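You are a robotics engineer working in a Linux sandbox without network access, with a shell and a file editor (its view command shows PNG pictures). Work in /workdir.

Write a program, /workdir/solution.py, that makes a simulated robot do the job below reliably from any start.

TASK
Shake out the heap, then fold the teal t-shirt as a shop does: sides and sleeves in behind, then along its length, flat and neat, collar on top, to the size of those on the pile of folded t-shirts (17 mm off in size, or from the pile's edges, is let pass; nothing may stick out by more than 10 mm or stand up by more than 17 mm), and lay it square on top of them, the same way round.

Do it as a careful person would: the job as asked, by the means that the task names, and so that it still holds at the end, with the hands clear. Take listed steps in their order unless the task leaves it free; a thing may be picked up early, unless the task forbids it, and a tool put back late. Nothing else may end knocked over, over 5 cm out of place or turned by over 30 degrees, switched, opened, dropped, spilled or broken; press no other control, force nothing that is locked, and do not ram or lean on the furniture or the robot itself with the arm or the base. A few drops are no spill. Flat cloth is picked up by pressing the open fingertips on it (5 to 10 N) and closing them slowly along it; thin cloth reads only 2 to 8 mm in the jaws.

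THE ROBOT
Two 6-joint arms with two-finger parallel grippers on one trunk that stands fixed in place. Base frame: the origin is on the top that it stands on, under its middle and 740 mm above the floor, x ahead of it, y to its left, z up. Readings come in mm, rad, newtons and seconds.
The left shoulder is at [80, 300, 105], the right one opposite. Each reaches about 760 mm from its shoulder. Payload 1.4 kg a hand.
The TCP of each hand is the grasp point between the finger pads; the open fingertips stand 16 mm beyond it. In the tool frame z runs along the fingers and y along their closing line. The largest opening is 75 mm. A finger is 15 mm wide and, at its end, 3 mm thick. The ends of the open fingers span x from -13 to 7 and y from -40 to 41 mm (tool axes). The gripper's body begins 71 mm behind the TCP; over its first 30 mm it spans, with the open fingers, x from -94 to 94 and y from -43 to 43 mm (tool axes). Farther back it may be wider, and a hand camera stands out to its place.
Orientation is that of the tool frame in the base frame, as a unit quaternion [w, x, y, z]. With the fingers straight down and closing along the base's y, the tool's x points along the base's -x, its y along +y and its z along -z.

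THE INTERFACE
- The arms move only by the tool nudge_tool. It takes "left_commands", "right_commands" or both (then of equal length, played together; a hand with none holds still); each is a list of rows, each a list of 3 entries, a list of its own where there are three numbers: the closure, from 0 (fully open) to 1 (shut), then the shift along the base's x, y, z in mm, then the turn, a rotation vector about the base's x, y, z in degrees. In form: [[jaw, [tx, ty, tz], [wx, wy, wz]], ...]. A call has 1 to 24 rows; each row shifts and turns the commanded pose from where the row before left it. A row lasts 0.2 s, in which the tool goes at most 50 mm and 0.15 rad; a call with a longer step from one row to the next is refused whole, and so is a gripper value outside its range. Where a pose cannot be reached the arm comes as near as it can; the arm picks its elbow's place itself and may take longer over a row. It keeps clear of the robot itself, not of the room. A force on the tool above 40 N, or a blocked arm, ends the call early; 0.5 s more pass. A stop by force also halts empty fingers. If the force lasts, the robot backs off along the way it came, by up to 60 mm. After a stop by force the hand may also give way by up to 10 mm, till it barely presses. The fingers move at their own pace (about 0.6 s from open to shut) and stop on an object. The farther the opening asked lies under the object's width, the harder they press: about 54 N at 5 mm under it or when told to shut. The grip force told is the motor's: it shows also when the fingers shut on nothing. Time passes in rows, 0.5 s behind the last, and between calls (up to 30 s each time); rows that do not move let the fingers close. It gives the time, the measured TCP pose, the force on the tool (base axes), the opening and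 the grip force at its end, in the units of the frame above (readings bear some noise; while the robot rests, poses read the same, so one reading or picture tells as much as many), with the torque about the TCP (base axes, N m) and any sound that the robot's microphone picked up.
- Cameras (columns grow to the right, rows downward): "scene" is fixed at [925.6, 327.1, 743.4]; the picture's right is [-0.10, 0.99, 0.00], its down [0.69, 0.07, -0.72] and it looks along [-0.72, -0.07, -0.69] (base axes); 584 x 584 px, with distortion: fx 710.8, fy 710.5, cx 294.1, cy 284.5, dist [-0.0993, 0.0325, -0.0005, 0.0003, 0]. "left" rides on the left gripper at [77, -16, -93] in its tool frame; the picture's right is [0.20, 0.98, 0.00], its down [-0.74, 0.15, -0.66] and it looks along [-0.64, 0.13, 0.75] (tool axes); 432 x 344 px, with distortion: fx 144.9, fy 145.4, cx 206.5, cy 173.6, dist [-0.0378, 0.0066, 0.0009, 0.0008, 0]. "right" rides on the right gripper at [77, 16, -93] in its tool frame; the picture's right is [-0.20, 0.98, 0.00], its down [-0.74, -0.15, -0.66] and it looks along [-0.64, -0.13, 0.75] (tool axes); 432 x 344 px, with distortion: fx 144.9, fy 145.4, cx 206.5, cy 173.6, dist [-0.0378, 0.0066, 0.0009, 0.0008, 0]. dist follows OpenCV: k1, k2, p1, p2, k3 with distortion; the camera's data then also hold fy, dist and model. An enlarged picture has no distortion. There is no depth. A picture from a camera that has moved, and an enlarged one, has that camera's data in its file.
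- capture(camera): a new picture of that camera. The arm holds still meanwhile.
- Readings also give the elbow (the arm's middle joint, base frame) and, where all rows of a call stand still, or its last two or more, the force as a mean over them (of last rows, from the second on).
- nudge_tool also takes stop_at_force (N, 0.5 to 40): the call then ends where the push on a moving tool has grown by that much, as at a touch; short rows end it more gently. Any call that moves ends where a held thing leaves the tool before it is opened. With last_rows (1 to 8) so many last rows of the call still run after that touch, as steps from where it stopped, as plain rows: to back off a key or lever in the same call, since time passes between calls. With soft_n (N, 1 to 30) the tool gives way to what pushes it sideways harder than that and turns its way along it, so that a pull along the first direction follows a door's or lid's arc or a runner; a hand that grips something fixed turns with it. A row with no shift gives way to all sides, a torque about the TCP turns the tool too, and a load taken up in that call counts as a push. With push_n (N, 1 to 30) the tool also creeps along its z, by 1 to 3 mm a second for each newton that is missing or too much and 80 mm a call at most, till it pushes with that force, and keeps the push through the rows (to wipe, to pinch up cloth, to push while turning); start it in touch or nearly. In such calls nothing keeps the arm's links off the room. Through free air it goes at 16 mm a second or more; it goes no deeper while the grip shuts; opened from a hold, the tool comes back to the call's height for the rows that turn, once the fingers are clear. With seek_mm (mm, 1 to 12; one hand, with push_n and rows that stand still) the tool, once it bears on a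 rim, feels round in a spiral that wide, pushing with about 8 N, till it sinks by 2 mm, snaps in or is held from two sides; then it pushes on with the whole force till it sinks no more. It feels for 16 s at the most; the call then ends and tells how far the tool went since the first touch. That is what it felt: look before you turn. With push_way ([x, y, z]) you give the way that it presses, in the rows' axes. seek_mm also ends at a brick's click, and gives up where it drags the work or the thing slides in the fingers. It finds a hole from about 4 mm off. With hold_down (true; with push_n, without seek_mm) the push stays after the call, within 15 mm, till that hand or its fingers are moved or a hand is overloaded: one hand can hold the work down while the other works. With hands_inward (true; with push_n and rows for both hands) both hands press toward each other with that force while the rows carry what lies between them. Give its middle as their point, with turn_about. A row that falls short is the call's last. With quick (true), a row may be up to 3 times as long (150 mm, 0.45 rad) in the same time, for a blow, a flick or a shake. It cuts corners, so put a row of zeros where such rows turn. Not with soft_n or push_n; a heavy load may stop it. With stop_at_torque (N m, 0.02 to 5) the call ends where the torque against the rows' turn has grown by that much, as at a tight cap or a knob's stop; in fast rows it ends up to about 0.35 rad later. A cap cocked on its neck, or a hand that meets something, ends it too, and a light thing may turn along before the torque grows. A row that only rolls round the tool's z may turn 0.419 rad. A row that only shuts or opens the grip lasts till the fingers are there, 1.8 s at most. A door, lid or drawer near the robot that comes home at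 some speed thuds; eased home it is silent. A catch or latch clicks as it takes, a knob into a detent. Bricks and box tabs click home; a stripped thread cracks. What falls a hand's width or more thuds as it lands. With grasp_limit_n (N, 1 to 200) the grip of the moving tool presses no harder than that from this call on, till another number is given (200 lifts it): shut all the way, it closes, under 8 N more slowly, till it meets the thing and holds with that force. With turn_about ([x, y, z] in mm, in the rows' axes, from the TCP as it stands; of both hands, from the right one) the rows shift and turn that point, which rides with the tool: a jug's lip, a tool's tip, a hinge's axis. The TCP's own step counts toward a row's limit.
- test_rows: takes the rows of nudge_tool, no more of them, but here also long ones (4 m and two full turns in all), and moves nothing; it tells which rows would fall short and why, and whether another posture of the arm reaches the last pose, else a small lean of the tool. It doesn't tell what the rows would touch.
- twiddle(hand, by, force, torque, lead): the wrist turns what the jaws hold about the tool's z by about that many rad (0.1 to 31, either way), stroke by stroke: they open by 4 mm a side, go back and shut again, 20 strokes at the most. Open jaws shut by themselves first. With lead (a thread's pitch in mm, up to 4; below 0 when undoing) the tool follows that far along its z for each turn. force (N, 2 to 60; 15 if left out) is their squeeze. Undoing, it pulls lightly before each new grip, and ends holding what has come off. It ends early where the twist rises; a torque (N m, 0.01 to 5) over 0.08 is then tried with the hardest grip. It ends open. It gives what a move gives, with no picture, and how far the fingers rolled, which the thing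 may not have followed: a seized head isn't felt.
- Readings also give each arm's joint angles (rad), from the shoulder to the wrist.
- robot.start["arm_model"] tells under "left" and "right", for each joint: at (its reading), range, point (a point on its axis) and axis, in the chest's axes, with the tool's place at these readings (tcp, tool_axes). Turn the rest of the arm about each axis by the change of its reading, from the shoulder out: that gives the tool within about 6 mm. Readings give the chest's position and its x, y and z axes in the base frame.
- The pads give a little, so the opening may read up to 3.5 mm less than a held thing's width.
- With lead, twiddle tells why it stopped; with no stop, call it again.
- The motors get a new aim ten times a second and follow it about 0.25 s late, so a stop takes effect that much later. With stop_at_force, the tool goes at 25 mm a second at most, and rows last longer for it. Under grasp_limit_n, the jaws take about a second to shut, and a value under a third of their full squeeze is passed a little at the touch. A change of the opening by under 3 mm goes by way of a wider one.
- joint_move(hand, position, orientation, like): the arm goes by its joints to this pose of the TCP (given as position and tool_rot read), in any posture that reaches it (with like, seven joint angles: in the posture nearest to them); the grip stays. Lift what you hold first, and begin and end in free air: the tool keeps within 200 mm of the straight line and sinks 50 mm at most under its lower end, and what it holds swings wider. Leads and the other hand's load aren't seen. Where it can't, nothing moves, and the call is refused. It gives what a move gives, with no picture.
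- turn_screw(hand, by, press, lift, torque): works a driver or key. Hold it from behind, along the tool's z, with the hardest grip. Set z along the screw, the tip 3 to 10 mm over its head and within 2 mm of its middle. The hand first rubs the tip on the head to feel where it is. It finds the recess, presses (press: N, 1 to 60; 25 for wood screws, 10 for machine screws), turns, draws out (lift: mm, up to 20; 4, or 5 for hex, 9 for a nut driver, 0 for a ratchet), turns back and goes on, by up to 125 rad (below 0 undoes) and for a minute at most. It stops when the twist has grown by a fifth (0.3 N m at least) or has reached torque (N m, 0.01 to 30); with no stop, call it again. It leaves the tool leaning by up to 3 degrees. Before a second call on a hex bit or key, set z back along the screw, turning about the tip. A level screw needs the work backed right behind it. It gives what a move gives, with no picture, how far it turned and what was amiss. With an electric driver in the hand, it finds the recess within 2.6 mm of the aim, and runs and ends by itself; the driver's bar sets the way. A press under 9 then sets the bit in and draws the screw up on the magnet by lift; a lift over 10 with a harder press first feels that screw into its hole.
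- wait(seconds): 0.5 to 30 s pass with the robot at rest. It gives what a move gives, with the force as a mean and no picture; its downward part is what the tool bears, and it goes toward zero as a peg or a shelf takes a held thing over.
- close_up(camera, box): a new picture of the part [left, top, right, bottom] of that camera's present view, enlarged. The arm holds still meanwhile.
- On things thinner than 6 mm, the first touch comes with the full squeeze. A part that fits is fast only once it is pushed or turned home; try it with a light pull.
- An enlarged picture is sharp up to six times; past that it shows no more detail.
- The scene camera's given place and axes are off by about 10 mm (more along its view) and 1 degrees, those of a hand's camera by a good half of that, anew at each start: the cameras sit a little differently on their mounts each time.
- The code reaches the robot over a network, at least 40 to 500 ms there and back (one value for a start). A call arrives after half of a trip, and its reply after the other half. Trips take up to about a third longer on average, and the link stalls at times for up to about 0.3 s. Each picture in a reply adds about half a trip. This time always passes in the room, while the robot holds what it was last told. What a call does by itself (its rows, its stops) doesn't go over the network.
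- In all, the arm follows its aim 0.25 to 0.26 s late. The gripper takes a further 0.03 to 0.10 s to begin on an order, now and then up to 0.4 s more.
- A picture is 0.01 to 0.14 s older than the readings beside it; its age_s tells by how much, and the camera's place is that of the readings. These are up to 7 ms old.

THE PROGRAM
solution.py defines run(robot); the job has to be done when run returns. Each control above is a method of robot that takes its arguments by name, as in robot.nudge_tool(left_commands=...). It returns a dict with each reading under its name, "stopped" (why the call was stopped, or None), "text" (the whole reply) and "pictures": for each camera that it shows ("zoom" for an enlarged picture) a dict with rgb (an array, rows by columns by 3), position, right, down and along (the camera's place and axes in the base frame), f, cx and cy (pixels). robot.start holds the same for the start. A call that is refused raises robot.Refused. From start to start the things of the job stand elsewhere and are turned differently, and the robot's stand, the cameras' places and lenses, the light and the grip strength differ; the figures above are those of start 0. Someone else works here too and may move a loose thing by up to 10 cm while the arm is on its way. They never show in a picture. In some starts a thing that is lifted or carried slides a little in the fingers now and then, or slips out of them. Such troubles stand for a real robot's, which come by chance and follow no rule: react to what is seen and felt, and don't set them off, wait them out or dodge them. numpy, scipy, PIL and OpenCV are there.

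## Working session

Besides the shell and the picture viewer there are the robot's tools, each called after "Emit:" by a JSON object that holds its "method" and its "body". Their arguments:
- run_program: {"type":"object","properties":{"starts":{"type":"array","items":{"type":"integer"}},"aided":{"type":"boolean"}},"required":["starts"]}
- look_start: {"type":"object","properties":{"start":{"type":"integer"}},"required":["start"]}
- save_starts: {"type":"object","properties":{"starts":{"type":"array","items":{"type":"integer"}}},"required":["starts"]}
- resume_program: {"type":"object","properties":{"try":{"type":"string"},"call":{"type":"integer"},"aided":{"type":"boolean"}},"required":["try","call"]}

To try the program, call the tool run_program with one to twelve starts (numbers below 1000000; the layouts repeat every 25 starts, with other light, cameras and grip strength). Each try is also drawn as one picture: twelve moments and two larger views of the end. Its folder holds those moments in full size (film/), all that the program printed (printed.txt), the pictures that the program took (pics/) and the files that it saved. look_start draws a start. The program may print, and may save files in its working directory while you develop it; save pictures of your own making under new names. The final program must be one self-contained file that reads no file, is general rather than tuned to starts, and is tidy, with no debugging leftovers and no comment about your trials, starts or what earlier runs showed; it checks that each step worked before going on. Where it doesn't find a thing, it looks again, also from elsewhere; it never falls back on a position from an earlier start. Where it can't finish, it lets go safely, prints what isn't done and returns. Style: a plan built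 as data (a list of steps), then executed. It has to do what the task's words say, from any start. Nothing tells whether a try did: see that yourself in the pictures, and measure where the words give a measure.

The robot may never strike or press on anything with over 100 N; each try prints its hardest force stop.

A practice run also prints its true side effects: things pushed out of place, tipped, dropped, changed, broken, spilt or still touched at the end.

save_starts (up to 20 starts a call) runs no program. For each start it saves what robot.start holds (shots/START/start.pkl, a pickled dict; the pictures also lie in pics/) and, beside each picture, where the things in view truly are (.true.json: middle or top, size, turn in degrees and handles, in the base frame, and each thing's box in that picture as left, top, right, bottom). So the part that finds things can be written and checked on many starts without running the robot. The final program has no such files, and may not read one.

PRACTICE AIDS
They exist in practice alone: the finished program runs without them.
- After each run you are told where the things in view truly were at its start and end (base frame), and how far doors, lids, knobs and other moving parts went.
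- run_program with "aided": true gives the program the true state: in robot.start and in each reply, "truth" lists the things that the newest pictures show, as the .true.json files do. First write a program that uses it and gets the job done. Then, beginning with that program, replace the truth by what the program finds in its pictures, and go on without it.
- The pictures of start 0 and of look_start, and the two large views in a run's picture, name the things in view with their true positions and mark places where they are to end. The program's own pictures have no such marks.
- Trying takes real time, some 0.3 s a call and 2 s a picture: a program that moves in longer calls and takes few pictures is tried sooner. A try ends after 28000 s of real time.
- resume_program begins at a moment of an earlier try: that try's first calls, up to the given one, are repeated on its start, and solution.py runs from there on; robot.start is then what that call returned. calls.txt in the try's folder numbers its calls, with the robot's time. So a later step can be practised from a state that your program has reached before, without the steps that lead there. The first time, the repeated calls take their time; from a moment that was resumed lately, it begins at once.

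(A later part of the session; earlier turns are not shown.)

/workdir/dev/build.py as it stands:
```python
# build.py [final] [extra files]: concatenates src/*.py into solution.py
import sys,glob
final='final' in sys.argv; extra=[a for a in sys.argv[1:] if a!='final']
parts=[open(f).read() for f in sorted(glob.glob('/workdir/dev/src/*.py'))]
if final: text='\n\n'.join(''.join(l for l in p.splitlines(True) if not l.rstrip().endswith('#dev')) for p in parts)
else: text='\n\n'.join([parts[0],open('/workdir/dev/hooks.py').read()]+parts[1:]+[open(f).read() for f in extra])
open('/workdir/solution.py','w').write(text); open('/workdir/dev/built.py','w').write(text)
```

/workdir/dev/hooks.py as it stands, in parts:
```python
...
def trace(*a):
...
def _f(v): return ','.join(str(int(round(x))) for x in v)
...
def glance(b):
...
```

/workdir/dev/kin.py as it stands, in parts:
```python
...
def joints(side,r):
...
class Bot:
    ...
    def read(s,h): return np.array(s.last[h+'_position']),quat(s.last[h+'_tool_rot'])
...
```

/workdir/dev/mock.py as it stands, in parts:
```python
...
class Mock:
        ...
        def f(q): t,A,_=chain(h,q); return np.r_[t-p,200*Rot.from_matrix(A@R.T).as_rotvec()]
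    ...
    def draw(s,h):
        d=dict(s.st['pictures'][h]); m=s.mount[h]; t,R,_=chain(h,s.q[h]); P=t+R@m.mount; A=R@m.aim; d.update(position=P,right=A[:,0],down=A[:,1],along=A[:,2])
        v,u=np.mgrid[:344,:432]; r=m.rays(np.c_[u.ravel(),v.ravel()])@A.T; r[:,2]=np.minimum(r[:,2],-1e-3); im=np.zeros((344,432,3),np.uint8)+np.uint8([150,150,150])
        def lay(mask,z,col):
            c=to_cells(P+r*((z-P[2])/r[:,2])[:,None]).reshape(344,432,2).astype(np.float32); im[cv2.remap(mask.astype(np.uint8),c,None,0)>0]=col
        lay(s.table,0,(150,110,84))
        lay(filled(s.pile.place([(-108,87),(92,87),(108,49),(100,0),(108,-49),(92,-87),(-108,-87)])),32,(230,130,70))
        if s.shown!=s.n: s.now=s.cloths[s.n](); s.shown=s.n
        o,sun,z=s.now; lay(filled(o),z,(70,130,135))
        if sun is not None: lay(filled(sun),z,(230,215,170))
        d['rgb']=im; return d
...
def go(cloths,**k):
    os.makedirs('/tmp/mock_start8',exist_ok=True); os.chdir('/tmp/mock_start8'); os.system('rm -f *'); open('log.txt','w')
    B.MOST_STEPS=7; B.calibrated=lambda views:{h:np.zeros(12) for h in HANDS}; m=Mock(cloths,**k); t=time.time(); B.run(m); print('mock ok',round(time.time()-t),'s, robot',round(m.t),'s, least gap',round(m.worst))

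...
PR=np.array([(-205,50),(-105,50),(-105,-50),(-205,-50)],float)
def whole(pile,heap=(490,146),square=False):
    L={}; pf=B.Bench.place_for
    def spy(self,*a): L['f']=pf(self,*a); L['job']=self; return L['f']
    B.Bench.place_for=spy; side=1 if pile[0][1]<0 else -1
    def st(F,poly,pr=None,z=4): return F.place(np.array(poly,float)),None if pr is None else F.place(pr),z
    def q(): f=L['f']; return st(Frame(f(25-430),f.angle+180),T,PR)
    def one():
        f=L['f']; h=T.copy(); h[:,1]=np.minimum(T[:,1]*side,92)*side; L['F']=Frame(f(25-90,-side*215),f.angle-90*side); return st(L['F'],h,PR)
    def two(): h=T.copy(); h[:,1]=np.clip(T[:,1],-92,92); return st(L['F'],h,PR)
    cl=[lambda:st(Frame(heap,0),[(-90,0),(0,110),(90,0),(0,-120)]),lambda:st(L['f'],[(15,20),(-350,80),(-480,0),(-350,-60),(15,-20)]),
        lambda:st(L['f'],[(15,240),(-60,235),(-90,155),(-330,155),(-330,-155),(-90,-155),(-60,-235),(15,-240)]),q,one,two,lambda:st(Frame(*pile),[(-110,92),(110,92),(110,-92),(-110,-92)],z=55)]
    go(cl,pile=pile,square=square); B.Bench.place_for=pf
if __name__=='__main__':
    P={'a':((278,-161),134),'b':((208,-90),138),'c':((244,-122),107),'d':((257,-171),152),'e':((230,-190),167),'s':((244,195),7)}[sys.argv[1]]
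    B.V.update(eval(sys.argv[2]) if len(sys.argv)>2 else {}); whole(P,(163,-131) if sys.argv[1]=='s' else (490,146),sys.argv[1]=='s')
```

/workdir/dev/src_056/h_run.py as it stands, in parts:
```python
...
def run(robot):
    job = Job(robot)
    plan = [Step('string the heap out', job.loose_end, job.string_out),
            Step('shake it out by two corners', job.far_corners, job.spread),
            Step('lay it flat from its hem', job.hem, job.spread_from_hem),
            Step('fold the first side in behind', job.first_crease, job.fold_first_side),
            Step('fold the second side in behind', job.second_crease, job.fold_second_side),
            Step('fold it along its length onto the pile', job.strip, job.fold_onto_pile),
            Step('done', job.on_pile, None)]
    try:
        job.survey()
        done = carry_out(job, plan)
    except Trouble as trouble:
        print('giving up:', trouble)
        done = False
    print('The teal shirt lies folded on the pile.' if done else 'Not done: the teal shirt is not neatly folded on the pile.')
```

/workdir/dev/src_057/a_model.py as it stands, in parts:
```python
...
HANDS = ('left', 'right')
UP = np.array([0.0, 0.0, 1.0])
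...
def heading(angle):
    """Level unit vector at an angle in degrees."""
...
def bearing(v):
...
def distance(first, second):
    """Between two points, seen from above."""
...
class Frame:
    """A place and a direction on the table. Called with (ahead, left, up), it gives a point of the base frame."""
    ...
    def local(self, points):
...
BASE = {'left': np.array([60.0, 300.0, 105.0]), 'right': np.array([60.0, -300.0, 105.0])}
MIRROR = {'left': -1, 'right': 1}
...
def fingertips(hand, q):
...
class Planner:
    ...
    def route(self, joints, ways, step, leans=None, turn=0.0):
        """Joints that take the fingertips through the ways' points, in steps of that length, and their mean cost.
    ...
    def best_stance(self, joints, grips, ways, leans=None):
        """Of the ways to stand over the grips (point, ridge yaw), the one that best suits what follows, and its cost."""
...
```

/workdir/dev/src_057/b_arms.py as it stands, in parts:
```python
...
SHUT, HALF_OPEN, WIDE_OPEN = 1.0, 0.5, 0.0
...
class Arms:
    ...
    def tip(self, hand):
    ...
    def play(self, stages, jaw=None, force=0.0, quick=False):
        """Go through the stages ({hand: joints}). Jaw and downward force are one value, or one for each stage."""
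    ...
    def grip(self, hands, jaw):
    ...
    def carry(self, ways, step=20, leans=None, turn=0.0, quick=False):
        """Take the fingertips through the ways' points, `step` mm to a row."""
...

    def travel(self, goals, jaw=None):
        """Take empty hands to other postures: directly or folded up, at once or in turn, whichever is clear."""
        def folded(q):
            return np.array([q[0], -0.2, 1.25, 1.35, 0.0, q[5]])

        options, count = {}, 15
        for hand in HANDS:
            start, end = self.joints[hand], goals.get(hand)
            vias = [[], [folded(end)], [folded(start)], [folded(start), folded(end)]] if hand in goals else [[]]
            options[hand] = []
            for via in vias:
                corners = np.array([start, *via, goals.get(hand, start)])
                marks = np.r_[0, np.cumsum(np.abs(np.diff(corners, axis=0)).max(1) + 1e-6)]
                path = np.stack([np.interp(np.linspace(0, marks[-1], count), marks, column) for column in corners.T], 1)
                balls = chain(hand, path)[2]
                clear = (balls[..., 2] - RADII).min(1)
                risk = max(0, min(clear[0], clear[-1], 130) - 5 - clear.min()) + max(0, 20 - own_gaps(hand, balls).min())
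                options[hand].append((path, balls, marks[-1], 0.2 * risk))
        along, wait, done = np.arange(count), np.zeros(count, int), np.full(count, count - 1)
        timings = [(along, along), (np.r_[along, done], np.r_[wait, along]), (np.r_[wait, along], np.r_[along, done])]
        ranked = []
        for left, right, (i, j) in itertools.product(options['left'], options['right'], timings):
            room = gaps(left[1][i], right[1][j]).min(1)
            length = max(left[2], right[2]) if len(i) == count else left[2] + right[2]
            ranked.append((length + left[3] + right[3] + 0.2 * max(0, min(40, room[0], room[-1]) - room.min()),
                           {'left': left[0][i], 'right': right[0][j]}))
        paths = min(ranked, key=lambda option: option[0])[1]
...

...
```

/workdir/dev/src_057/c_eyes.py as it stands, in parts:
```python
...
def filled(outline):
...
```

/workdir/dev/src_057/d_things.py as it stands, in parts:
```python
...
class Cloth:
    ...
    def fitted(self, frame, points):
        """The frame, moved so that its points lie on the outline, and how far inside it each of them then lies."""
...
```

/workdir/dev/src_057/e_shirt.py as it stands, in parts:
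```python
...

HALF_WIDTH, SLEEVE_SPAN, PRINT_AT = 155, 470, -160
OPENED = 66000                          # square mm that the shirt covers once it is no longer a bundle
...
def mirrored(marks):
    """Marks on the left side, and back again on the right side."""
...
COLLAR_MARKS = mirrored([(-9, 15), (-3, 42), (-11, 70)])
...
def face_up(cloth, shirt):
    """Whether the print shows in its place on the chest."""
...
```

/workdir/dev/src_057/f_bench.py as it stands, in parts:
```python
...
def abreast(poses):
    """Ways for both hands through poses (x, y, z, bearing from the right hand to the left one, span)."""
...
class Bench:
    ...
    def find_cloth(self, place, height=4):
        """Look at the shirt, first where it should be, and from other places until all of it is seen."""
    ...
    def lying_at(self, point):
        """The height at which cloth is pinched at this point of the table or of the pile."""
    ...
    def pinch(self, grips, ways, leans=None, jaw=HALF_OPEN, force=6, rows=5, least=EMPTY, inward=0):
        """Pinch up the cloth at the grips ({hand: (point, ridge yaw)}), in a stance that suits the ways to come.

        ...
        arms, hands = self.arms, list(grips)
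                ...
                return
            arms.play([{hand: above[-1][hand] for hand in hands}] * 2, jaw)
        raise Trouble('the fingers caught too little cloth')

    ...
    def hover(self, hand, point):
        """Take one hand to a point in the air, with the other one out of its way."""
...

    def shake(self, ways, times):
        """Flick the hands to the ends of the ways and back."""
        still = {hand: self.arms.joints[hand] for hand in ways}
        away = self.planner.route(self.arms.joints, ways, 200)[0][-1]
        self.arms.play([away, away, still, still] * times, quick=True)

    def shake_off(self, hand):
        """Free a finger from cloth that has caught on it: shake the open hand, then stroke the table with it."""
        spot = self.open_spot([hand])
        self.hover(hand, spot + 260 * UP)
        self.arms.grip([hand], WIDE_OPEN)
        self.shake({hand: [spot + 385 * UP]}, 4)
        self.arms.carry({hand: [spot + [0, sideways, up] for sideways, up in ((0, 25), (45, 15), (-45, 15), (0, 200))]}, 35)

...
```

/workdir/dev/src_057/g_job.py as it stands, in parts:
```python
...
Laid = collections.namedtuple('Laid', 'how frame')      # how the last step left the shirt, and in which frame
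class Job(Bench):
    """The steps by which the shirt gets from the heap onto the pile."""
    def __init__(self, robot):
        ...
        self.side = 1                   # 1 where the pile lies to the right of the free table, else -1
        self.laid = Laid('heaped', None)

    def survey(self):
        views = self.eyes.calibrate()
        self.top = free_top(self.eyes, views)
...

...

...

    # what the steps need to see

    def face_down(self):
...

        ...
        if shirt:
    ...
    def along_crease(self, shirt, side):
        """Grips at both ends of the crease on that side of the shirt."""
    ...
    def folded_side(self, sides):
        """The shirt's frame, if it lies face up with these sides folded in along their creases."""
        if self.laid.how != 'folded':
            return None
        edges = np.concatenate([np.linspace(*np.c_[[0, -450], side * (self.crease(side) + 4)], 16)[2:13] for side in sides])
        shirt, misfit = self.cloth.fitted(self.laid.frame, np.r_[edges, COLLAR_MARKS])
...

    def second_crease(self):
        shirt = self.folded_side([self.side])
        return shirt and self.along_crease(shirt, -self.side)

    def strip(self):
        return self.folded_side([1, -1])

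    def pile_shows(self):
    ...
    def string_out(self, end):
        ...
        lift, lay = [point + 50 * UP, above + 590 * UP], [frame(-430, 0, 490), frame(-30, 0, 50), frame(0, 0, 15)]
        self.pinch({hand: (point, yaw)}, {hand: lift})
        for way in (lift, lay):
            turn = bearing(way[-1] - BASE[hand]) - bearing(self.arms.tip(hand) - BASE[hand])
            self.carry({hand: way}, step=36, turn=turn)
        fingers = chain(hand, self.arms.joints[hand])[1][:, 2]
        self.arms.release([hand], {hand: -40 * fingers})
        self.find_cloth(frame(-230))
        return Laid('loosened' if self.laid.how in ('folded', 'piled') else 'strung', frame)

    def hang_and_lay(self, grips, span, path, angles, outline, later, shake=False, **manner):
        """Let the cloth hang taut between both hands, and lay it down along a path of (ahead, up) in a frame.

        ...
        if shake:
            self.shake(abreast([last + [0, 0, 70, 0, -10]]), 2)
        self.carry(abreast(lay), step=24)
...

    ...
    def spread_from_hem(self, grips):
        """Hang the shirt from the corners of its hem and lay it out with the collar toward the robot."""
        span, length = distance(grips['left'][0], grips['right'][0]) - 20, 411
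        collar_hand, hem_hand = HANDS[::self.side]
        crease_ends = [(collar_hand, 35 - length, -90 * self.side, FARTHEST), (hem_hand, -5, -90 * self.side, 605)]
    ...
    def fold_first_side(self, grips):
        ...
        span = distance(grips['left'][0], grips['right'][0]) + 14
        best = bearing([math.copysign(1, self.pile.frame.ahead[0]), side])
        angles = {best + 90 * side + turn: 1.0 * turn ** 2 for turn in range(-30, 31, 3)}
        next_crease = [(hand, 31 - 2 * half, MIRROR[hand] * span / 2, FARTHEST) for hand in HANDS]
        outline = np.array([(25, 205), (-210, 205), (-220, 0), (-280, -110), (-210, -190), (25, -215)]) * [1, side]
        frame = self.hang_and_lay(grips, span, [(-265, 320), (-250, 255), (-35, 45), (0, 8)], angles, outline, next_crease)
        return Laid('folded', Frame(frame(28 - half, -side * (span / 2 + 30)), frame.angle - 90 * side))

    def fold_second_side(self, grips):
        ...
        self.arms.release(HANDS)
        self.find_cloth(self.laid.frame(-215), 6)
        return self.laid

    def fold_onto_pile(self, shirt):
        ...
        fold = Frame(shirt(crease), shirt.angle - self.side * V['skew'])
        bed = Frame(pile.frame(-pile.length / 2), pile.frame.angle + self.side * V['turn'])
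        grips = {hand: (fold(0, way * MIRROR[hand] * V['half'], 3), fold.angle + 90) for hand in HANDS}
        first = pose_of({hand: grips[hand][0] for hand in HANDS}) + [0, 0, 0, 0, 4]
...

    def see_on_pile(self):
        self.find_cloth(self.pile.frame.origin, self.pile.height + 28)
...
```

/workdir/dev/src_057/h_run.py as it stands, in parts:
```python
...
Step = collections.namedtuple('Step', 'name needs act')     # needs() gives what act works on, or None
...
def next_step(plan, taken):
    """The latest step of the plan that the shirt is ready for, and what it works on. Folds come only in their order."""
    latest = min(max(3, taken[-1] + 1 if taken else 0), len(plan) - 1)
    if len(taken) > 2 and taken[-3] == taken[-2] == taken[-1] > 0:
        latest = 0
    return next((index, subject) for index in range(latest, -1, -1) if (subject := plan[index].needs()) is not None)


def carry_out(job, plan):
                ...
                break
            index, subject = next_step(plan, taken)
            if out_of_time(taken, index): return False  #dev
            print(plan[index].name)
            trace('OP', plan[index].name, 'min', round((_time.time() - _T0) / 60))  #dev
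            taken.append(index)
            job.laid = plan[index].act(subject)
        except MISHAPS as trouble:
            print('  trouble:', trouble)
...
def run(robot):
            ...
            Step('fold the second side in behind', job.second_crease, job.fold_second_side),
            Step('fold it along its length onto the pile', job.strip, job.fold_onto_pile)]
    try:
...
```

```bash
cd /workdir/dev; cat > /tmp/ed1.py <<'EOF'
import sys; sys.path.insert(0,'/tmp'); from sub import sub
sub('h_run','''    """The latest step of the plan that the shirt is ready for, and what it works on. Folds come only in their order."""
    latest = min(max(3, taken[-1] + 1 if taken else 0), len(plan) - 1)
    if len(taken) > 2 and taken[-3] == taken[-2] == taken[-1] > 0:
        latest = 0
    return next((index, subject) for index in range(latest, -1, -1) if (subject := plan[index].needs()) is not None)
''','''    """The latest step of the plan that the shirt is ready for, and what it works on. Only the first may come again and again."""
    steps = [step for step in plan if step is plan[0] or taken[-3:] != [step] * 3]
    return next((step, subject) for step in reversed(steps) if (subject := step.needs()) is not None)
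''')
sub('h_run','''            index, subject = next_step(plan, taken)
            if out_of_time(taken, index): return False  #dev
            print(plan[index].name)
            trace('OP', plan[index].name, 'min', round((_time.time() - _T0) / 60))  #dev
            taken.append(index)
            job.laid = plan[index].act(subject)
''','''            step, subject = next_step(plan, taken)
            if out_of_time([plan.index(each) for each in taken], plan.index(step)): return False  #dev
            print(step.name)
            trace('OP', step.name, 'min', round((_time.time() - _T0) / 60))  #dev
            taken.append(step)
            job.laid = step.act(subject)
''')
sub('h_run','''job.strip, job.fold_onto_pile)]''','''job.strip, job.fold_onto_pile),
            Step('take it off again by its shoulders', job.shoulders, job.take_off_pile)]''')
sub('g_job','''        self.laid = Laid('heaped', None)

    def survey''','''        self.laid = Laid('heaped', None)
        self.taken_off = 0              # how often the shirt came off the pile since its sides were folded

    def survey''')
sub('g_job','''    # what the steps need to see
''','''    def strip_angles(self):
        """Directions for the shirt with its sides folded in, and their costs: at a slant, both hands fit over its middle."""
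        best = bearing([math.copysign(1, self.pile.frame.ahead[0]), self.side])
        return {best + turn: 1.0 * turn ** 2 for turn in range(-30, 31, 3)}

    # what the steps need to see
''')
sub('g_job','''        if self.laid.how != 'folded':
            return None
        edges =''','''        edges =''')
sub('g_job','''        shirt = self.folded_side([self.side])
        return shirt and self.along_crease(shirt, -self.side)

    def strip(self):
        return self.folded_side([1, -1])
''','''        shirt = self.folded_side([self.side]) if self.laid.how in ('side in', 'strip') else None
        return shirt and self.along_crease(shirt, -self.side)

    def strip(self):
        return self.folded_side([1, -1]) if self.laid.how == 'strip' else None

    def shoulders(self):
        """Grips at both shoulders, if the shirt on the pile is folded well enough to need only its last fold anew."""
        if self.laid.how != 'piled' or self.taken_off >= V['again'] or not self.cloth.chest:
            return None
        pile, way = self.pile, 1 if self.pile.frame.ahead[0] > 0 else -1
        flanks = mirrored([(ahead, pile.width / 2 + ahead / 12 + 9) for ahead in (-60, -100, -140, -180)])
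        shirt, misfit = self.cloth.fitted(Frame(pile.frame(pile.length / 2), pile.frame.angle), np.r_[COLLAR_MARKS, flanks])
        trace('  shoulders?', _f(pile.frame.local(shirt.origin)), round(shirt.angle - pile.frame.angle), _f(misfit))  #dev
        if np.percentile(np.abs(misfit), 85) > 15 or not face_up(self.cloth, shirt):
            return None
        return {hand: (self.lying_at(shirt(-V['deep'], -way * MIRROR[hand] * 60)), shirt.angle + 90) for hand in HANDS}
''')
sub('g_job','''        self.pinch({hand: (point, yaw)}, {hand: lift})
        for way in (lift, lay):
            turn = bearing(way[-1] - BASE[hand]) - bearing(self.arms.tip(hand) - BASE[hand])
            self.carry({hand: way}, step=36, turn=turn)
''','''        layered = self.laid.how != 'heaped'     # then fewer layers are pinched, and the others are shaken loose
        self.pinch({hand: (point, yaw)}, {hand: lift}, jaw=V['thin'] if layered else HALF_OPEN)
        for way in (lift, lay):
            turn = bearing(way[-1] - BASE[hand]) - bearing(self.arms.tip(hand) - BASE[hand])
            self.carry({hand: way}, step=36, turn=turn)
            if layered and way is lift:
                self.shake({hand: [lift[-1] + 95 * (heading(bearing(reach) - 90 * MIRROR[hand]) - UP)]}, 4)
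                glance(self)  #dev
''')
sub('g_job','''self.laid.how in ('folded', 'piled') else''','''self.laid.how in ('side in', 'strip', 'piled') else''')
sub('g_job','''        best = bearing([math.copysign(1, self.pile.frame.ahead[0]), side])
        angles = {best + 90 * side + turn: 1.0 * turn ** 2 for turn in range(-30, 31, 3)}
''','''        angles = {angle + 90 * side: cost for angle, cost in self.strip_angles().items()}
''')
sub('g_job','''        return Laid('folded', Frame(''','''        self.taken_off = 0
        return Laid('side in', Frame(''')
sub('g_job','''        self.find_cloth(self.laid.frame(-215), 6)
        return self.laid
''','''        self.find_cloth(self.laid.frame(-215), 6)
        return Laid('strip', self.laid.frame)
''')
sub('g_job','''        bed = Frame(pile.frame(-pile.length / 2), pile.frame.angle + self.side * V['turn'])
''','''        lag = np.interp(-pile.frame.ahead[0], (0.89, 0.98), (0, 5)) + V['turn']     # the hanging cloth turns less than the hands
        bed = Frame(pile.frame(-pile.length / 2), pile.frame.angle + self.side * lag * (way > 0))
''')
sub('g_job','''    def see_on_pile(self):''','''    def take_off_pile(self, grips):
        """Hang the shirt from its shoulders, with the sides held in, and lay it on the table as a strip again."""
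        self.taken_off += 1
        span, length = distance(grips['left'][0], grips['right'][0]) + 6, LENGTH - V['deep']
        middle = [(hand, -length / 2, 0, 540) for hand in HANDS]
        frame = self.hang_and_lay(grips, span, [(-length, length + 15), (-35, 45), (0, 12)], self.strip_angles(),
                                  mirrored([(V['deep'], 100), (-length, 100)]), middle, force=8, rows=8)
        return Laid('strip', Frame(frame(V['deep']), frame.angle))

    def see_on_pile(self):''')
sub('g_job','''        span, length = distance(grips['left'][0], grips['right'][0]) - 20, 411
''','''        span, length = distance(grips['left'][0], grips['right'][0]) - 20, LENGTH
''')
sub('e_shirt','''HALF_WIDTH, SLEEVE_SPAN, PRINT_AT = 155, 470, -160''','''LENGTH, HALF_WIDTH, SLEEVE_SPAN, PRINT_AT = 411, 155, 470, -160''')
sub('f_bench','''            arms.play([{hand: above[-1][hand] for hand in hands}] * 2, jaw)''','''            arms.play([{hand: above[-1][hand] for hand in hands}] * 2, min(jaw, HALF_OPEN))''')
EOF
python /tmp/ed1.py
cat > x_var.py <<'EOF'
_S=[26,28,31,32,33,34,35,37,39,42,48,49]; _i=_S.index(_START) if _START in _S else _START
V.update(first=-15.5,second=-8.5,hem=-9.5,crease=-6,half=40,turn=1.2,again=1,skew=[2.5,4][_i%2],deep=[46,36][_i//2%2],thin=[.63,.5][_i//4%3==1])
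def out_of_time(taken,index): return (_time.time()-_T0)/60>(54 if index==5 else 50)
_neat=Job.neat_on_pile
def _forced(self,strictness):
    trace('ACCEPT',_neat(self,strictness)); return False
Job.neat_on_pile=_forced
_run=run
def run(robot):
    trace('VARIANT',V)
    try: _run(robot)
    except Exception:
        import traceback; trace('CRASH',traceback.format_exc())
    trace('END min',round((_time.time()-_T0)/60))
EOF
python build.py x_var.py
python - <<'EOF'
s=open('/workdir/dev/mock.py').read()
s=s.replace("B.MOST_STEPS=7;","B.MOST_STEPS=10; B.LAST_ROUND=1;")
s=s.replace("""lambda:st(Frame(*pile),[(-110,92),(110,92),(110,-92),(-110,-92)],z=55)]""","piled,back,piled,lambda:st(L['f'],[(15,20),(-350,80),(-480,0),(-350,-60),(15,-20)])]")
s=s.replace("    cl=[lambda","""    def piled(): h=T.copy(); h[:,1]=np.clip(T[:,1],-90,90); h[:,0]=np.maximum(h[:,0],-220); f=Frame(*pile); return st(Frame(f(110),f.angle),h,PR,55)
    def back(): h=T.copy(); h[:,1]=np.clip(T[:,1],-88,88); f=L['f']; return st(Frame(f(46),f.angle),h,PR)
    cl=[lambda""")
s=s.replace("if sun is not None: lay(filled(sun),z,(230,215,170))","""if sun is not None: lay(filled(np.array([sun[0]*.45+sun[1]*.55,sun[1],sun[2],sun[3]*.45+sun[2]*.55])),z,(230,215,150)); lay(filled(np.array([sun[0],sun[0]*.55+sun[1]*.45,sun[3]*.55+sun[2]*.45,sun[3]])),z,(190,190,190))""")
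s=s.replace("os.makedirs('/tmp/mock_start8',exist_ok=True); os.chdir('/tmp/mock_start8')","D=f'/tmp/mock{sys.argv[1]}_start8'; os.makedirs(D,exist_ok=True); os.chdir(D)")
open('/workdir/dev/mock.py','w').write(s)
EOF
(python mock.py a > /tmp/ma.txt 2>&1 & python mock.py c > /tmp/mc.txt 2>&1; wait); tail -n 16 /tmp/ma.txt /tmp/mc.txt
```

```text
==> /tmp/ma.txt <==
string the heap out
shake it out by two corners
lay it flat from its hem
fold the first side in behind
fold the second side in behind
fold it along its length onto the pile
  off in size by 7 mm, off the pile's edges by 3 mm, sticks out by 2 mm, stands up by 48 mm
take it off again by its shoulders
fold it along its length onto the pile
  off in size by 7 mm, off the pile's edges by 3 mm, sticks out by 2 mm, stands up by 2 mm
string the heap out
string the heap out
Not done: the teal shirt is not neatly folded on the pile.
mock ok 105 s, robot 457 s, least gap 20

==> /tmp/mc.txt <==
string the heap out
shake it out by two corners
lay it flat from its hem
fold the first side in behind
fold the second side in behind
fold it along its length onto the pile
  off in size by 8 mm, off the pile's edges by 4 mm, sticks out by 2 mm, stands up by 48 mm
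take it off again by its shoulders
fold it along its length onto the pile
  off in size by 7 mm, off the pile's edges by 4 mm, sticks out by 3 mm, stands up by 48 mm
string the heap out
string the heap out
Not done: the teal shirt is not neatly folded on the pile.
mock ok 107 s, robot 464 s, least gap 18
```

```bash
cd /workdir/dev; for p in a c; do grep -A16 'OP take it off' /tmp/mock${p}_start8/log.txt | cut -c1-190; grep -c GAP /tmp/mock${p}_start8/log.txt; grep 'shoulders?' /tmp/mock${p}_start8/log.txt; done; grep -B3 -A3 'shake' /tmp/mocka_start8/log.txt | tail -24 | cut -c1-200; (python mock.py e > /tmp/me.txt 2>&1 & python mock.py s > /tmp/ms.txt 2>&1; wait); tail -n 8 /tmp/me.txt /tmp/ms.txt;  for p in e s; do grep -A16 'OP take it off' /tmp/mock${p}_start8/log.txt | cut -c1-190; done
```

```text
OP take it off again by its shoulders min 1
  place 240,190 135 cost 143
  stance 256 ['l yaw 46 tilt -33 lean 0', 'r yaw 28 tilt 17 lean -0']
  pinch.travel t=273.9 r9 | l 297,-49,200 e 3,6,25 F 0,0,0 op 37.5 | r 193,-157,202 e 22,15,26 F 0,0,0 op 37.5 gap 65  
  pinch.travel t=275.4 r0 | l 295,-58,167 e 1,-2,-8 F 0,0,0 op 37.5 | r 174,-171,175 e 3,1,0 F 0,0,0 op 37.5 gap 95  
  hang_and_lay.pinch t=276.9 r0 | l 276,-74,67 e -1,-2,-11 F 0,0,0 op 37.5 | r 190,-154,72 e 1,1,-5 F 0,0,0 op 37.5 gap 28  
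  pinch.press t=279.0 r0 | l 280,-54,3 e 4,18,-44 F 0,0,0 op 37.5 | r 179,-167,30 e -10,-12,-16 F 0,0,0 op 37.5 gap 37  
  pinch.shut t=281.3 r0 | l 279,-58,10 e 3,15,-38 F 0,0,0 op 6.5 | r 182,-165,32 e -8,-9,-14 F 0,0,0 op 6.5 gap 36  
  pinch.shut t=282.2 r0 | l 279,-58,10 e 3,15,-38 F 0,0,0 op 6.5 | r 182,-165,32 e -8,-9,-14 F 0,0,0 op 6.5 gap 36  
  carry.carry t=287.5 r1 | l 547,-24,419 e 5,0,4 F 0,0,0 op 6.5 | r 462,-114,420 e 8,-1,5 F 0,0,0 op 6.5 gap 30  
  carry.carry t=293.0 r1 | l 346,180,93 e 0,0,0 F 0,0,0 op 6.5 | r 253,88,85 e 57,-57,73 F 0,0,0 op 6.5 gap 42  
  carry.carry t=294.7 r0 | l 287,238,11 e 2,3,-1 F 0,0,0 op 6.5 | r 197,156,17 e 1,10,5 F 0,0,0 op 6.5 gap 26  
  release.grip t=295.6 r0 | l 287,238,11 e 2,3,-1 F 0,0,0 op 37.5 | r 197,156,17 e 1,10,5 F 0,0,0 op 37.5 gap 26  
  hang_and_lay.release t=296.9 r0 | l 285,234,100 e 1,-1,8 F 0,0,0 op 37.5 | r 197,147,103 e 2,1,11 F 0,0,0 op 37.5 gap 30  
  overlook.travel t=302.4 r0 | l 334,180,417 e -8,2,8 F 0,0,0 op 0.0 | r 329,19,300 e 0,0,0 F 0,0,0 op 0.0 gap 140  
  overlook.travel t=304.3 r0 | l 334,180,417 e -8,2,8 F 0,0,0 op 0.0 | r 304,-127,417 e -7,-3,8 F 0,0,0 op 0.0 gap 216  
SEEN k019 area 74988 mid 362,68 print 317,113 
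0
  shoulders? 112,-1 0 1,0,-1,-3,0,1,-3,1,3,6,7,4,1,-2
OP take it off again by its shoulders min 1
  place 230,210 135 cost 150
  stance 116 ['l yaw 19 tilt -19 lean -0', 'r yaw 16 tilt 34 lean -0']
  pinch.travel t=281.6 r12 | l 274,36,379 e 0,0,0 F 0,0,0 op 37.5 | r 146,-82,176 e 1,2,1 F 0,0,0 op 37.5 gap 121  
  pinch.travel t=284.7 r0 | l 313,-42,172 e 6,-8,0 F 0,0,0 op 37.5 | r 146,-82,176 e 1,2,1 F 0,0,0 op 37.5 gap 24  
  hang_and_lay.pinch t=286.4 r1 | l 289,-47,76 e 5,-4,-1 F 0,0,0 op 37.5 | r 170,-75,72 e 2,1,-6 F 0,0,0 op 37.5 gap 32  
  pinch.press t=288.5 r0 | l 291,-34,10 e 7,9,-35 F 0,0,0 op 37.5 | r 155,-97,23 e -13,-20,-25 F 0,0,0 op 37.5 gap 39  
  pinch.shut t=290.8 r0 | l 290,-36,15 e 6,7,-31 F 0,0,0 op 6.5 | r 158,-92,26 e -10,-16,-21 F 0,0,0 op 6.5 gap 37  
  pinch.shut t=291.7 r0 | l 290,-36,15 e 6,7,-31 F 0,0,0 op 6.5 | r 158,-92,26 e -10,-16,-21 F 0,0,0 op 6.5 gap 37  
  carry.carry t=297.2 r1 | l 539,-3,420 e 6,0,5 F 0,0,0 op 6.5 | r 452,-93,420 e 9,-1,5 F 0,0,0 op 6.5 gap 29  
  carry.carry t=302.7 r1 | l 305,220,54 e 31,-34,42 F 0,0,0 op 6.5 | r 219,133,58 e 33,-32,46 F 0,0,0 op 6.5 gap 27  
  carry.carry t=304.0 r0 | l 274,258,5 e -1,4,-7 F 0,0,0 op 6.5 | r 185,172,11 e 0,7,-1 F 0,0,0 op 6.5 gap 28  
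  release.grip t=304.9 r0 | l 274,258,5 e -1,4,-7 F 0,0,0 op 37.5 | r 185,172,11 e 0,7,-1 F 0,0,0 op 37.5 gap 28  
  hang_and_lay.release t=306.2 r0 | l 275,254,100 e 0,0,8 F 0,0,0 op 37.5 | r 185,167,104 e 0,1,11 F 0,0,0 op 37.5 gap 30  
  overlook.travel t=311.7 r0 | l 337,187,417 e -8,1,8 F 0,0,0 op 0.0 | r 310,56,277 e 0,0,0 F 0,0,0 op 0.0 gap 113  
  overlook.travel t=313.8 r0 | l 337,187,417 e -8,1,8 F 0,0,0 op 0.0 | r 297,-116,417 e -7,-3,8 F 0,0,0 op 0.0 gap 217  
SEEN k019 area 74956 mid 352,88 print 307,133 
1
  shoulders? 111,-2 -1 1,-1,-1,0,0,3,-1,1,4,7,8,4,1,-2
  pinch.shut t=91.0 r0 | l 407,424,-19 e -13,-8,-22 F 0,0,0 op 6.5 | r 332,7,-22 e -10,-11,-24 F 0,0,0 op 6.5 gap 212  
  carry.carry t=95.3 r1 | l 599,328,365 e 7,-4,5 F 0,0,0 op 6.5 | r 420,-53,364 e 9,1,4 F 0,0,0 op 6.5 gap 255  
  hang_and_lay.shake t=97.6 r0 | l 592,335,342 e 1,2,-18 F 0,0,0 op 6.5 | r 411,-55,346 e 0,-1,-14 F 0,0,0 op 6.5 gap 251  
  carry.carry t=102.9 r1 | l 312,465,11 e 1,1,1 F 0,0,0 op 6.5 | r 129,75,3 e -1,-1,-7 F 0,0,0 op 6.5 gap 161  
  release.grip t=103.8 r0 | l 312,465,11 e 1,1,1 F 0,0,0 op 37.5 | r 129,75,3 e -1,-1,-7 F 0,0,0 op 37.5 gap 161  
  hang_and_lay.release t=105.1 r0 | l 311,465,99 e 1,1,9 F 0,0,0 op 37.5 | r 131,78,100 e 1,1,10 F 0,0,0 op 37.5 gap 145  
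--
  pinch.shut t=360.8 r0 | l 246,-49,19 e -8,17,-28 F 0,0,0 op 6.5  
  carry.carry t=366.3 r0 | l 311,-62,585 e -4,2,-5 F 0,0,0 op 6.5  
  carry.carry t=367.4 r0 | l 318,-65,596 e 2,-2,7 F 0,0,0 op 6.5  
  string_out.shake t=372.9 r0 | l 393,-3,491 e 0,0,0 F 0,0,0 op 6.5  
  string_out.shake t=376.8 r0 | l 314,-68,595 e -1,-4,6 F 0,0,0 op 6.5  
  carry.carry t=382.3 r0 | l 376,189,285 e 0,0,0 F 0,0,0 op 6.5  
  carry.carry t=387.0 r0 | l 418,433,8 e -2,3,-8 F 0,0,0 op 6.5  
  release.grip t=387.9 r0 | l 418,433,8 e -2,3,-8 F 0,0,0 op 37.5  
--
  pinch.shut t=413.0 r0 | l 334,26,-23 e -14,16,-26 F 0,0,0 op 6.5  
  pinch.shut t=413.9 r0 | l 334,26,-23 e -14,16,-26 F 0,0,0 op 6.5  
  carry.carry t=419.4 r0 | l 352,122,607 e -9,8,17 F 0,0,0 op 6.5  
  string_out.shake t=424.9 r0 | l 408,196,500 e 0,0,0 F 0,0,0 op 6.5  
  string_out.shake t=428.8 r0 | l 363,112,586 e 2,-3,-4 F 0,0,0 op 6.5  
  carry.carry t=434.3 r0 | l 368,152,329 e 0,0,0 F 0,0,0 op 6.5  
  carry.carry t=439.6 r0 | l 419,430,9 e -1,0,-7 F 0,0,0 op 6.5  
  release.grip t=440.5 r0 | l 419,430,9 e -1,0,-7 F 0,0,0 op 37.5  
==> /tmp/me.txt <==
  off in size by 5 mm, off the pile's edges by 3 mm, sticks out by 2 mm, stands up by 2 mm
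take it off again by its shoulders
fold it along its length onto the pile
  off in size by 5 mm, off the pile's edges by 3 mm, sticks out by 2 mm, stands up by 2 mm
string the heap out
string the heap out
Not done: the teal shirt is not neatly folded on the pile.
mock ok 98 s, robot 447 s, least gap 6

==> /tmp/ms.txt <==
  off in size by 10 mm, off the pile's edges by 6 mm, sticks out by 2 mm, stands up by 2 mm
take it off again by its shoulders
fold it along its length onto the pile
  off in size by 10 mm, off the pile's edges by 6 mm, sticks out by 2 mm, stands up by 2 mm
string the heap out
string the heap out
Not done: the teal shirt is not neatly folded on the pile.
mock ok 109 s, robot 498 s, least gap 22
OP take it off again by its shoulders min 1
  place 220,170 135 cost 134
  stance 1310 ['l yaw -95 tilt 53 lean -0', 'r yaw 83 tilt 1 lean 3']
  pinch.travel t=269.8 r8 | l 198,-80,200 e 0,0,0 F 0,0,0 op 37.5 | r 169,-233,190 e 0,0,0 F 0,0,0 op 37.5 gap 71  
  pinch.travel t=271.3 r0 | l 185,-95,168 e -2,-3,-8 F 0,0,0 op 37.5 | r 160,-248,163 e -1,-2,-2 F 0,0,0 op 37.5 gap 83  
  hang_and_lay.pinch t=273.0 r0 | l 179,-116,69 e -3,0,-8 F 0,0,0 op 37.5 | r 158,-229,73 e 1,1,-5 F 0,0,0 op 37.5 gap 26  
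  pinch.press t=275.1 r0 | l 167,-73,-5 e -14,41,-55 F 0,0,0 op 37.5 | r 159,-228,37 e 0,3,-12 F 0,0,0 op 37.5 gap 30  
  pinch.shut t=277.4 r0 | l 170,-82,4 e -11,32,-46 F 0,0,0 op 6.5 | r 159,-229,39 e 0,3,-11 F 0,0,0 op 6.5 gap 29  
  pinch.shut t=278.3 r0 | l 170,-82,4 e -11,32,-46 F 0,0,0 op 6.5 | r 159,-229,39 e 0,3,-11 F 0,0,0 op 6.5 gap 29  
  carry.carry t=283.8 r1 | l 280,-112,381 e 0,0,0 F 0,0,0 op 6.5 | r 228,-220,393 e 0,0,0 F 0,0,0 op 6.5 gap 76  
  carry.carry t=286.3 r0 | l 528,-45,421 e 6,-2,6 F 0,0,0 op 6.5 | r 442,-133,420 e 8,0,5 F 0,0,0 op 6.5 gap 48  
  carry.carry t=291.8 r1 | l 304,181,60 e 0,0,0 F 0,0,0 op 6.5 | r 207,94,58 e 31,-32,46 F 0,0,0 op 6.5 gap 34  
  carry.carry t=293.1 r0 | l 269,216,12 e 4,2,0 F 0,0,0 op 6.5 | r 172,125,3 e -4,0,-9 F 0,0,0 op 6.5 gap 32  
  release.grip t=294.0 r0 | l 269,216,12 e 4,2,0 F 0,0,0 op 37.5 | r 172,125,3 e -4,0,-9 F 0,0,0 op 37.5 gap 32  
  hang_and_lay.release t=295.3 r0 | l 265,215,100 e 0,1,8 F 0,0,0 op 37.5 | r 177,127,103 e 1,1,11 F 0,0,0 op 37.5 gap 30  
  overlook.travel t=300.8 r0 | l 306,183,349 e 0,0,0 F 0,0,0 op 0.0 | r 307,5,303 e 0,0,0 F 0,0,0 op 0.0 gap 114  
  overlook.travel t=304.9 r0 | l 325,160,417 e -8,2,8 F 0,0,0 op 0.0 | r 303,-125,417 e -7,-3,8 F 0,0,0 op 0.0 gap 200  
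OP take it off again by its shoulders min 1
  place 460,-200 -33 cost 475
  stance 48 ['l yaw 97 tilt -13 lean 0', 'r yaw 97 tilt 41 lean -0']
  pinch.travel t=306.1 r12 | l 320,275,196 e 21,-10,24 F 0,0,0 op 37.5 | r 334,82,216 e 0,0,0 F 0,0,0 op 37.5 gap 112  
  pinch.travel t=307.6 r0 | l 301,285,168 e 3,1,-4 F 0,0,0 op 37.5 | r 321,128,178 e 3,10,2 F 0,0,0 op 37.5 gap 92  
  hang_and_lay.pinch t=309.1 r0 | l 301,262,70 e 1,0,-7 F 0,0,0 op 37.5 | r 314,144,67 e -1,2,-11 F 0,0,0 op 37.5 gap 27  
  pinch.press t=311.2 r0 | l 290,269,25 e -11,8,-20 F 0,0,0 op 37.5 | r 301,112,-5 e -15,-30,-53 F 0,0,0 op 37.5 gap 49  
  pinch.shut t=313.5 r0 | l 292,267,27 e -9,6,-18 F 0,0,0 op 6.5 | r 304,119,3 e -11,-24,-45 F 0,0,0 op 6.5 gap 45  
  pinch.shut t=314.4 r0 | l 292,267,27 e -9,6,-18 F 0,0,0 op 6.5 | r 304,119,3 e -11,-24,-45 F 0,0,0 op 6.5 gap 45  
  carry.carry t=319.5 r1 | l 186,49,415 e -2,-2,0 F 0,0,0 op 6.5 | r 114,-60,410 e -6,-6,-5 F 0,0,0 op 6.5 gap 101  
  carry.carry t=325.0 r1 | l 475,-130,42 e -19,17,30 F 0,0,0 op 6.5 | r 399,-235,43 e -26,18,31 F 0,0,0 op 6.5 gap 49  
  carry.carry t=326.1 r0 | l 503,-149,11 e 9,-2,-1 F 0,0,0 op 6.5 | r 437,-254,16 e 12,-2,3 F 0,0,0 op 6.5 gap 48  
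  release.grip t=327.0 r0 | l 503,-149,11 e 9,-2,-1 F 0,0,0 op 37.5 | r 437,-254,16 e 12,-2,3 F 0,0,0 op 37.5 gap 48  
  hang_and_lay.release t=328.3 r0 | l 489,-145,94 e -5,3,2 F 0,0,0 op 37.5 | r 426,-253,103 e 1,0,11 F 0,0,0 op 37.5 gap 55  
  overlook.travel t=333.8 r1 | l 324,57,388 e 43,-30,-22 F 0,0,0 op 0.0 | r 349,-168,373 e 0,0,0 F 0,0,0 op 0.0 gap 139  
  overlook.travel t=335.3 r0 | l 278,92,405 e -3,6,-5 F 0,0,0 op 0.0 | r 332,-174,416 e -8,-2,7 F 0,0,0 op 0.0 gap 188  
SEEN k019 area 75404 mid 315,-106 print 369,-141 
```

```bash
cd /workdir/dev; cat > /tmp/ed2.py <<'EOF'
import sys; sys.path.insert(0,'/tmp'); from sub import sub
sub('f_bench','''    def shake(self, ways, times):
        """Flick the hands to the ends of the ways and back."""
        still = {hand: self.arms.joints[hand] for hand in ways}
        away = self.planner.route(self.arms.joints, ways, 200)[0][-1]
        self.arms.play([away, away, still, still] * times, quick=True)

''','')
sub('f_bench','''        self.hover(hand, spot + 260 * UP)
        self.arms.grip([hand], WIDE_OPEN)
        self.shake({hand: [spot + 385 * UP]}, 4)
''','''        self.hover(hand, spot + 360 * UP)
        self.arms.grip([hand], WIDE_OPEN)
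        self.arms.flap(hand)
''')
sub('b_arms','''    def travel(self''','''    def shake(self, away, times):
        """Flick the hands to another posture and back."""
        still = {hand: self.joints[hand] for hand in away}
        self.play([away, away, still, still] * times, quick=True)

    def flap(self, hand):
        """Shake one raised hand down and to its own side."""
        self.shake({hand: self.joints[hand] + [-0.19 * MIRROR[hand], 0, 0.22, 0, 0, 0]}, 4)

    def travel(self''')
sub('g_job','''                self.shake({hand: [lift[-1] + 95 * (heading(bearing(reach) - 90 * MIRROR[hand]) - UP)]}, 4)
''','''                trace('  flap', _f(fingertips(hand, self.arms.joints[hand] + [-0.19 * MIRROR[hand], 0, 0.22, 0, 0, 0]) - self.arms.tip(hand)), self.arms.joints[hand].round(2))  #dev
                self.arms.flap(hand)
''')
sub('g_job','''            self.shake(abreast([last + [0, 0, 70, 0, -10]]), 2)''','''            self.arms.shake(self.planner.route(self.arms.joints, abreast([last + [0, 0, 70, 0, -10]]), 200)[0][-1], 2)''')
sub('g_job','''        return {hand: (self.lying_at(shirt(-V['deep'], -way * MIRROR[hand] * 60)), shirt.angle + 90) for hand in HANDS}
''','''        grips = {hand: (self.lying_at(shirt(-V['deep'], -way * MIRROR[hand] * 60)), shirt.angle + 90) for hand in HANDS}
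        cost = self.planner.best_stance(self.arms.joints, grips, {hand: [grips[hand][0] + 150 * UP] for hand in HANDS})[1]
        trace('  cost', round(cost))  #dev
        return grips if cost < 600 else None
''')
EOF
python /tmp/ed2.py; python build.py x_var.py; sed -i "s/'e':((230,-190),167)/'e':((250,-111),168)/" mock.py
(python mock.py e > /tmp/me.txt 2>&1 & python mock.py b > /tmp/mb.txt 2>&1; wait); tail -n 8 /tmp/me.txt /tmp/mb.txt;  for p in e b; do grep -B2 -A6 'OP take it off' /tmp/mock${p}_start8/log.txt | cut -c1-190; grep 'flap\|GAP' /tmp/mock${p}_start8/log.txt; done
```

```text
==> /tmp/me.txt <==
  off in size by 9 mm, off the pile's edges by 7 mm, sticks out by 7 mm, stands up by 2 mm
take it off again by its shoulders
fold it along its length onto the pile
  off in size by 9 mm, off the pile's edges by 5 mm, sticks out by 2 mm, stands up by 2 mm
string the heap out
string the heap out
Not done: the teal shirt is not neatly folded on the pile.
mock ok 94 s, robot 466 s, least gap 20

==> /tmp/mb.txt <==
  off in size by 7 mm, off the pile's edges by 3 mm, sticks out by 2 mm, stands up by 26 mm
take it off again by its shoulders
fold it along its length onto the pile
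  off in size by 7 mm, off the pile's edges by 3 mm, sticks out by 2 mm, stands up by 8 mm
string the heap out
string the heap out
Not done: the teal shirt is not neatly folded on the pile.
mock ok 94 s, robot 461 s, least gap 22
  shoulders? 112,8 5 2,-1,-1,-3,-1,2,-2,2,5,9,7,4,2,-1
  cost 147
OP take it off again by its shoulders min 1
  place 250,200 135 cost 155
  stance 329 ['l yaw -97 tilt 43 lean -0', 'r yaw 89 tilt 12 lean 0']
  pinch.travel t=287.0 r7 | l 207,-9,199 e 0,0,0 F 0,0,0 op 37.5 | r 180,-168,202 e 0,0,0 F 0,0,0 op 37.5 gap 82  
  pinch.travel t=288.5 r0 | l 202,-19,169 e -1,-5,-7 F 0,0,0 op 37.5 | r 171,-176,175 e 1,4,0 F 0,0,0 op 37.5 gap 97  
  hang_and_lay.pinch t=290.0 r0 | l 197,-39,69 e -1,-1,-8 F 0,0,0 op 37.5 | r 175,-155,72 e 0,1,-6 F 0,0,0 op 37.5 gap 26  
  pinch.press t=292.1 r0 | l 185,-4,7 e -13,34,-41 F 0,0,0 op 37.5 | r 167,-163,31 e -7,-7,-14 F 0,0,0 op 37.5 gap 33  
  flap 86,25,-85 [-0.95  0.1   0.57  0.77 -0.03  0.12]
  flap.shake t=386.4 r0 | l 303,-30,588 e -4,-3,-2 F 0,0,0 op 6.5  
  flap 62,45,-78 [-0.63 -0.01  0.57  0.95 -0.13  0.61]
  flap.shake t=437.2 r0 | l 372,129,586 e 1,-5,-4 F 0,0,0 op 6.5  
  shoulders? 111,0 0 2,0,-2,-2,1,1,-2,0,4,8,6,3,0,-1
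  cost 6
OP take it off again by its shoulders min 1
  place 240,190 135 cost 144
  stance 87 ['l yaw 48 tilt -19 lean 0', 'r yaw 48 tilt 33 lean -0']
  pinch.travel t=287.3 r10 | l 231,22,202 e 15,5,27 F 0,0,0 op 37.5 | r 118,-92,205 e 14,18,29 F 0,0,0 op 37.5 gap 66  
  pinch.travel t=288.8 r0 | l 208,19,169 e -8,2,-7 F 0,0,0 op 37.5 | r 105,-108,176 e 1,2,1 F 0,0,0 op 37.5 gap 91  
  hang_and_lay.pinch t=290.3 r0 | l 200,-2,69 e 0,-1,-9 F 0,0,0 op 37.5 | r 120,-90,72 e 0,1,-6 F 0,0,0 op 37.5 gap 27  
  pinch.press t=292.4 r0 | l 199,17,17 e -1,18,-29 F 0,0,0 op 37.5 | r 113,-118,22 e -7,-27,-25 F 0,0,0 op 37.5 gap 40  
  flap 86,23,-82 [-0.89  0.06  0.57  0.83  0.06 -0.27]
  flap.shake t=386.0 r0 | l 284,-16,590 e -2,1,0 F 0,0,0 op 6.5  
  flap 62,45,-78 [-0.63 -0.01  0.57  0.95 -0.14  0.62]
  flap.shake t=433.3 r0 | l 372,129,586 e 1,-5,-4 F 0,0,0 op 6.5  
```

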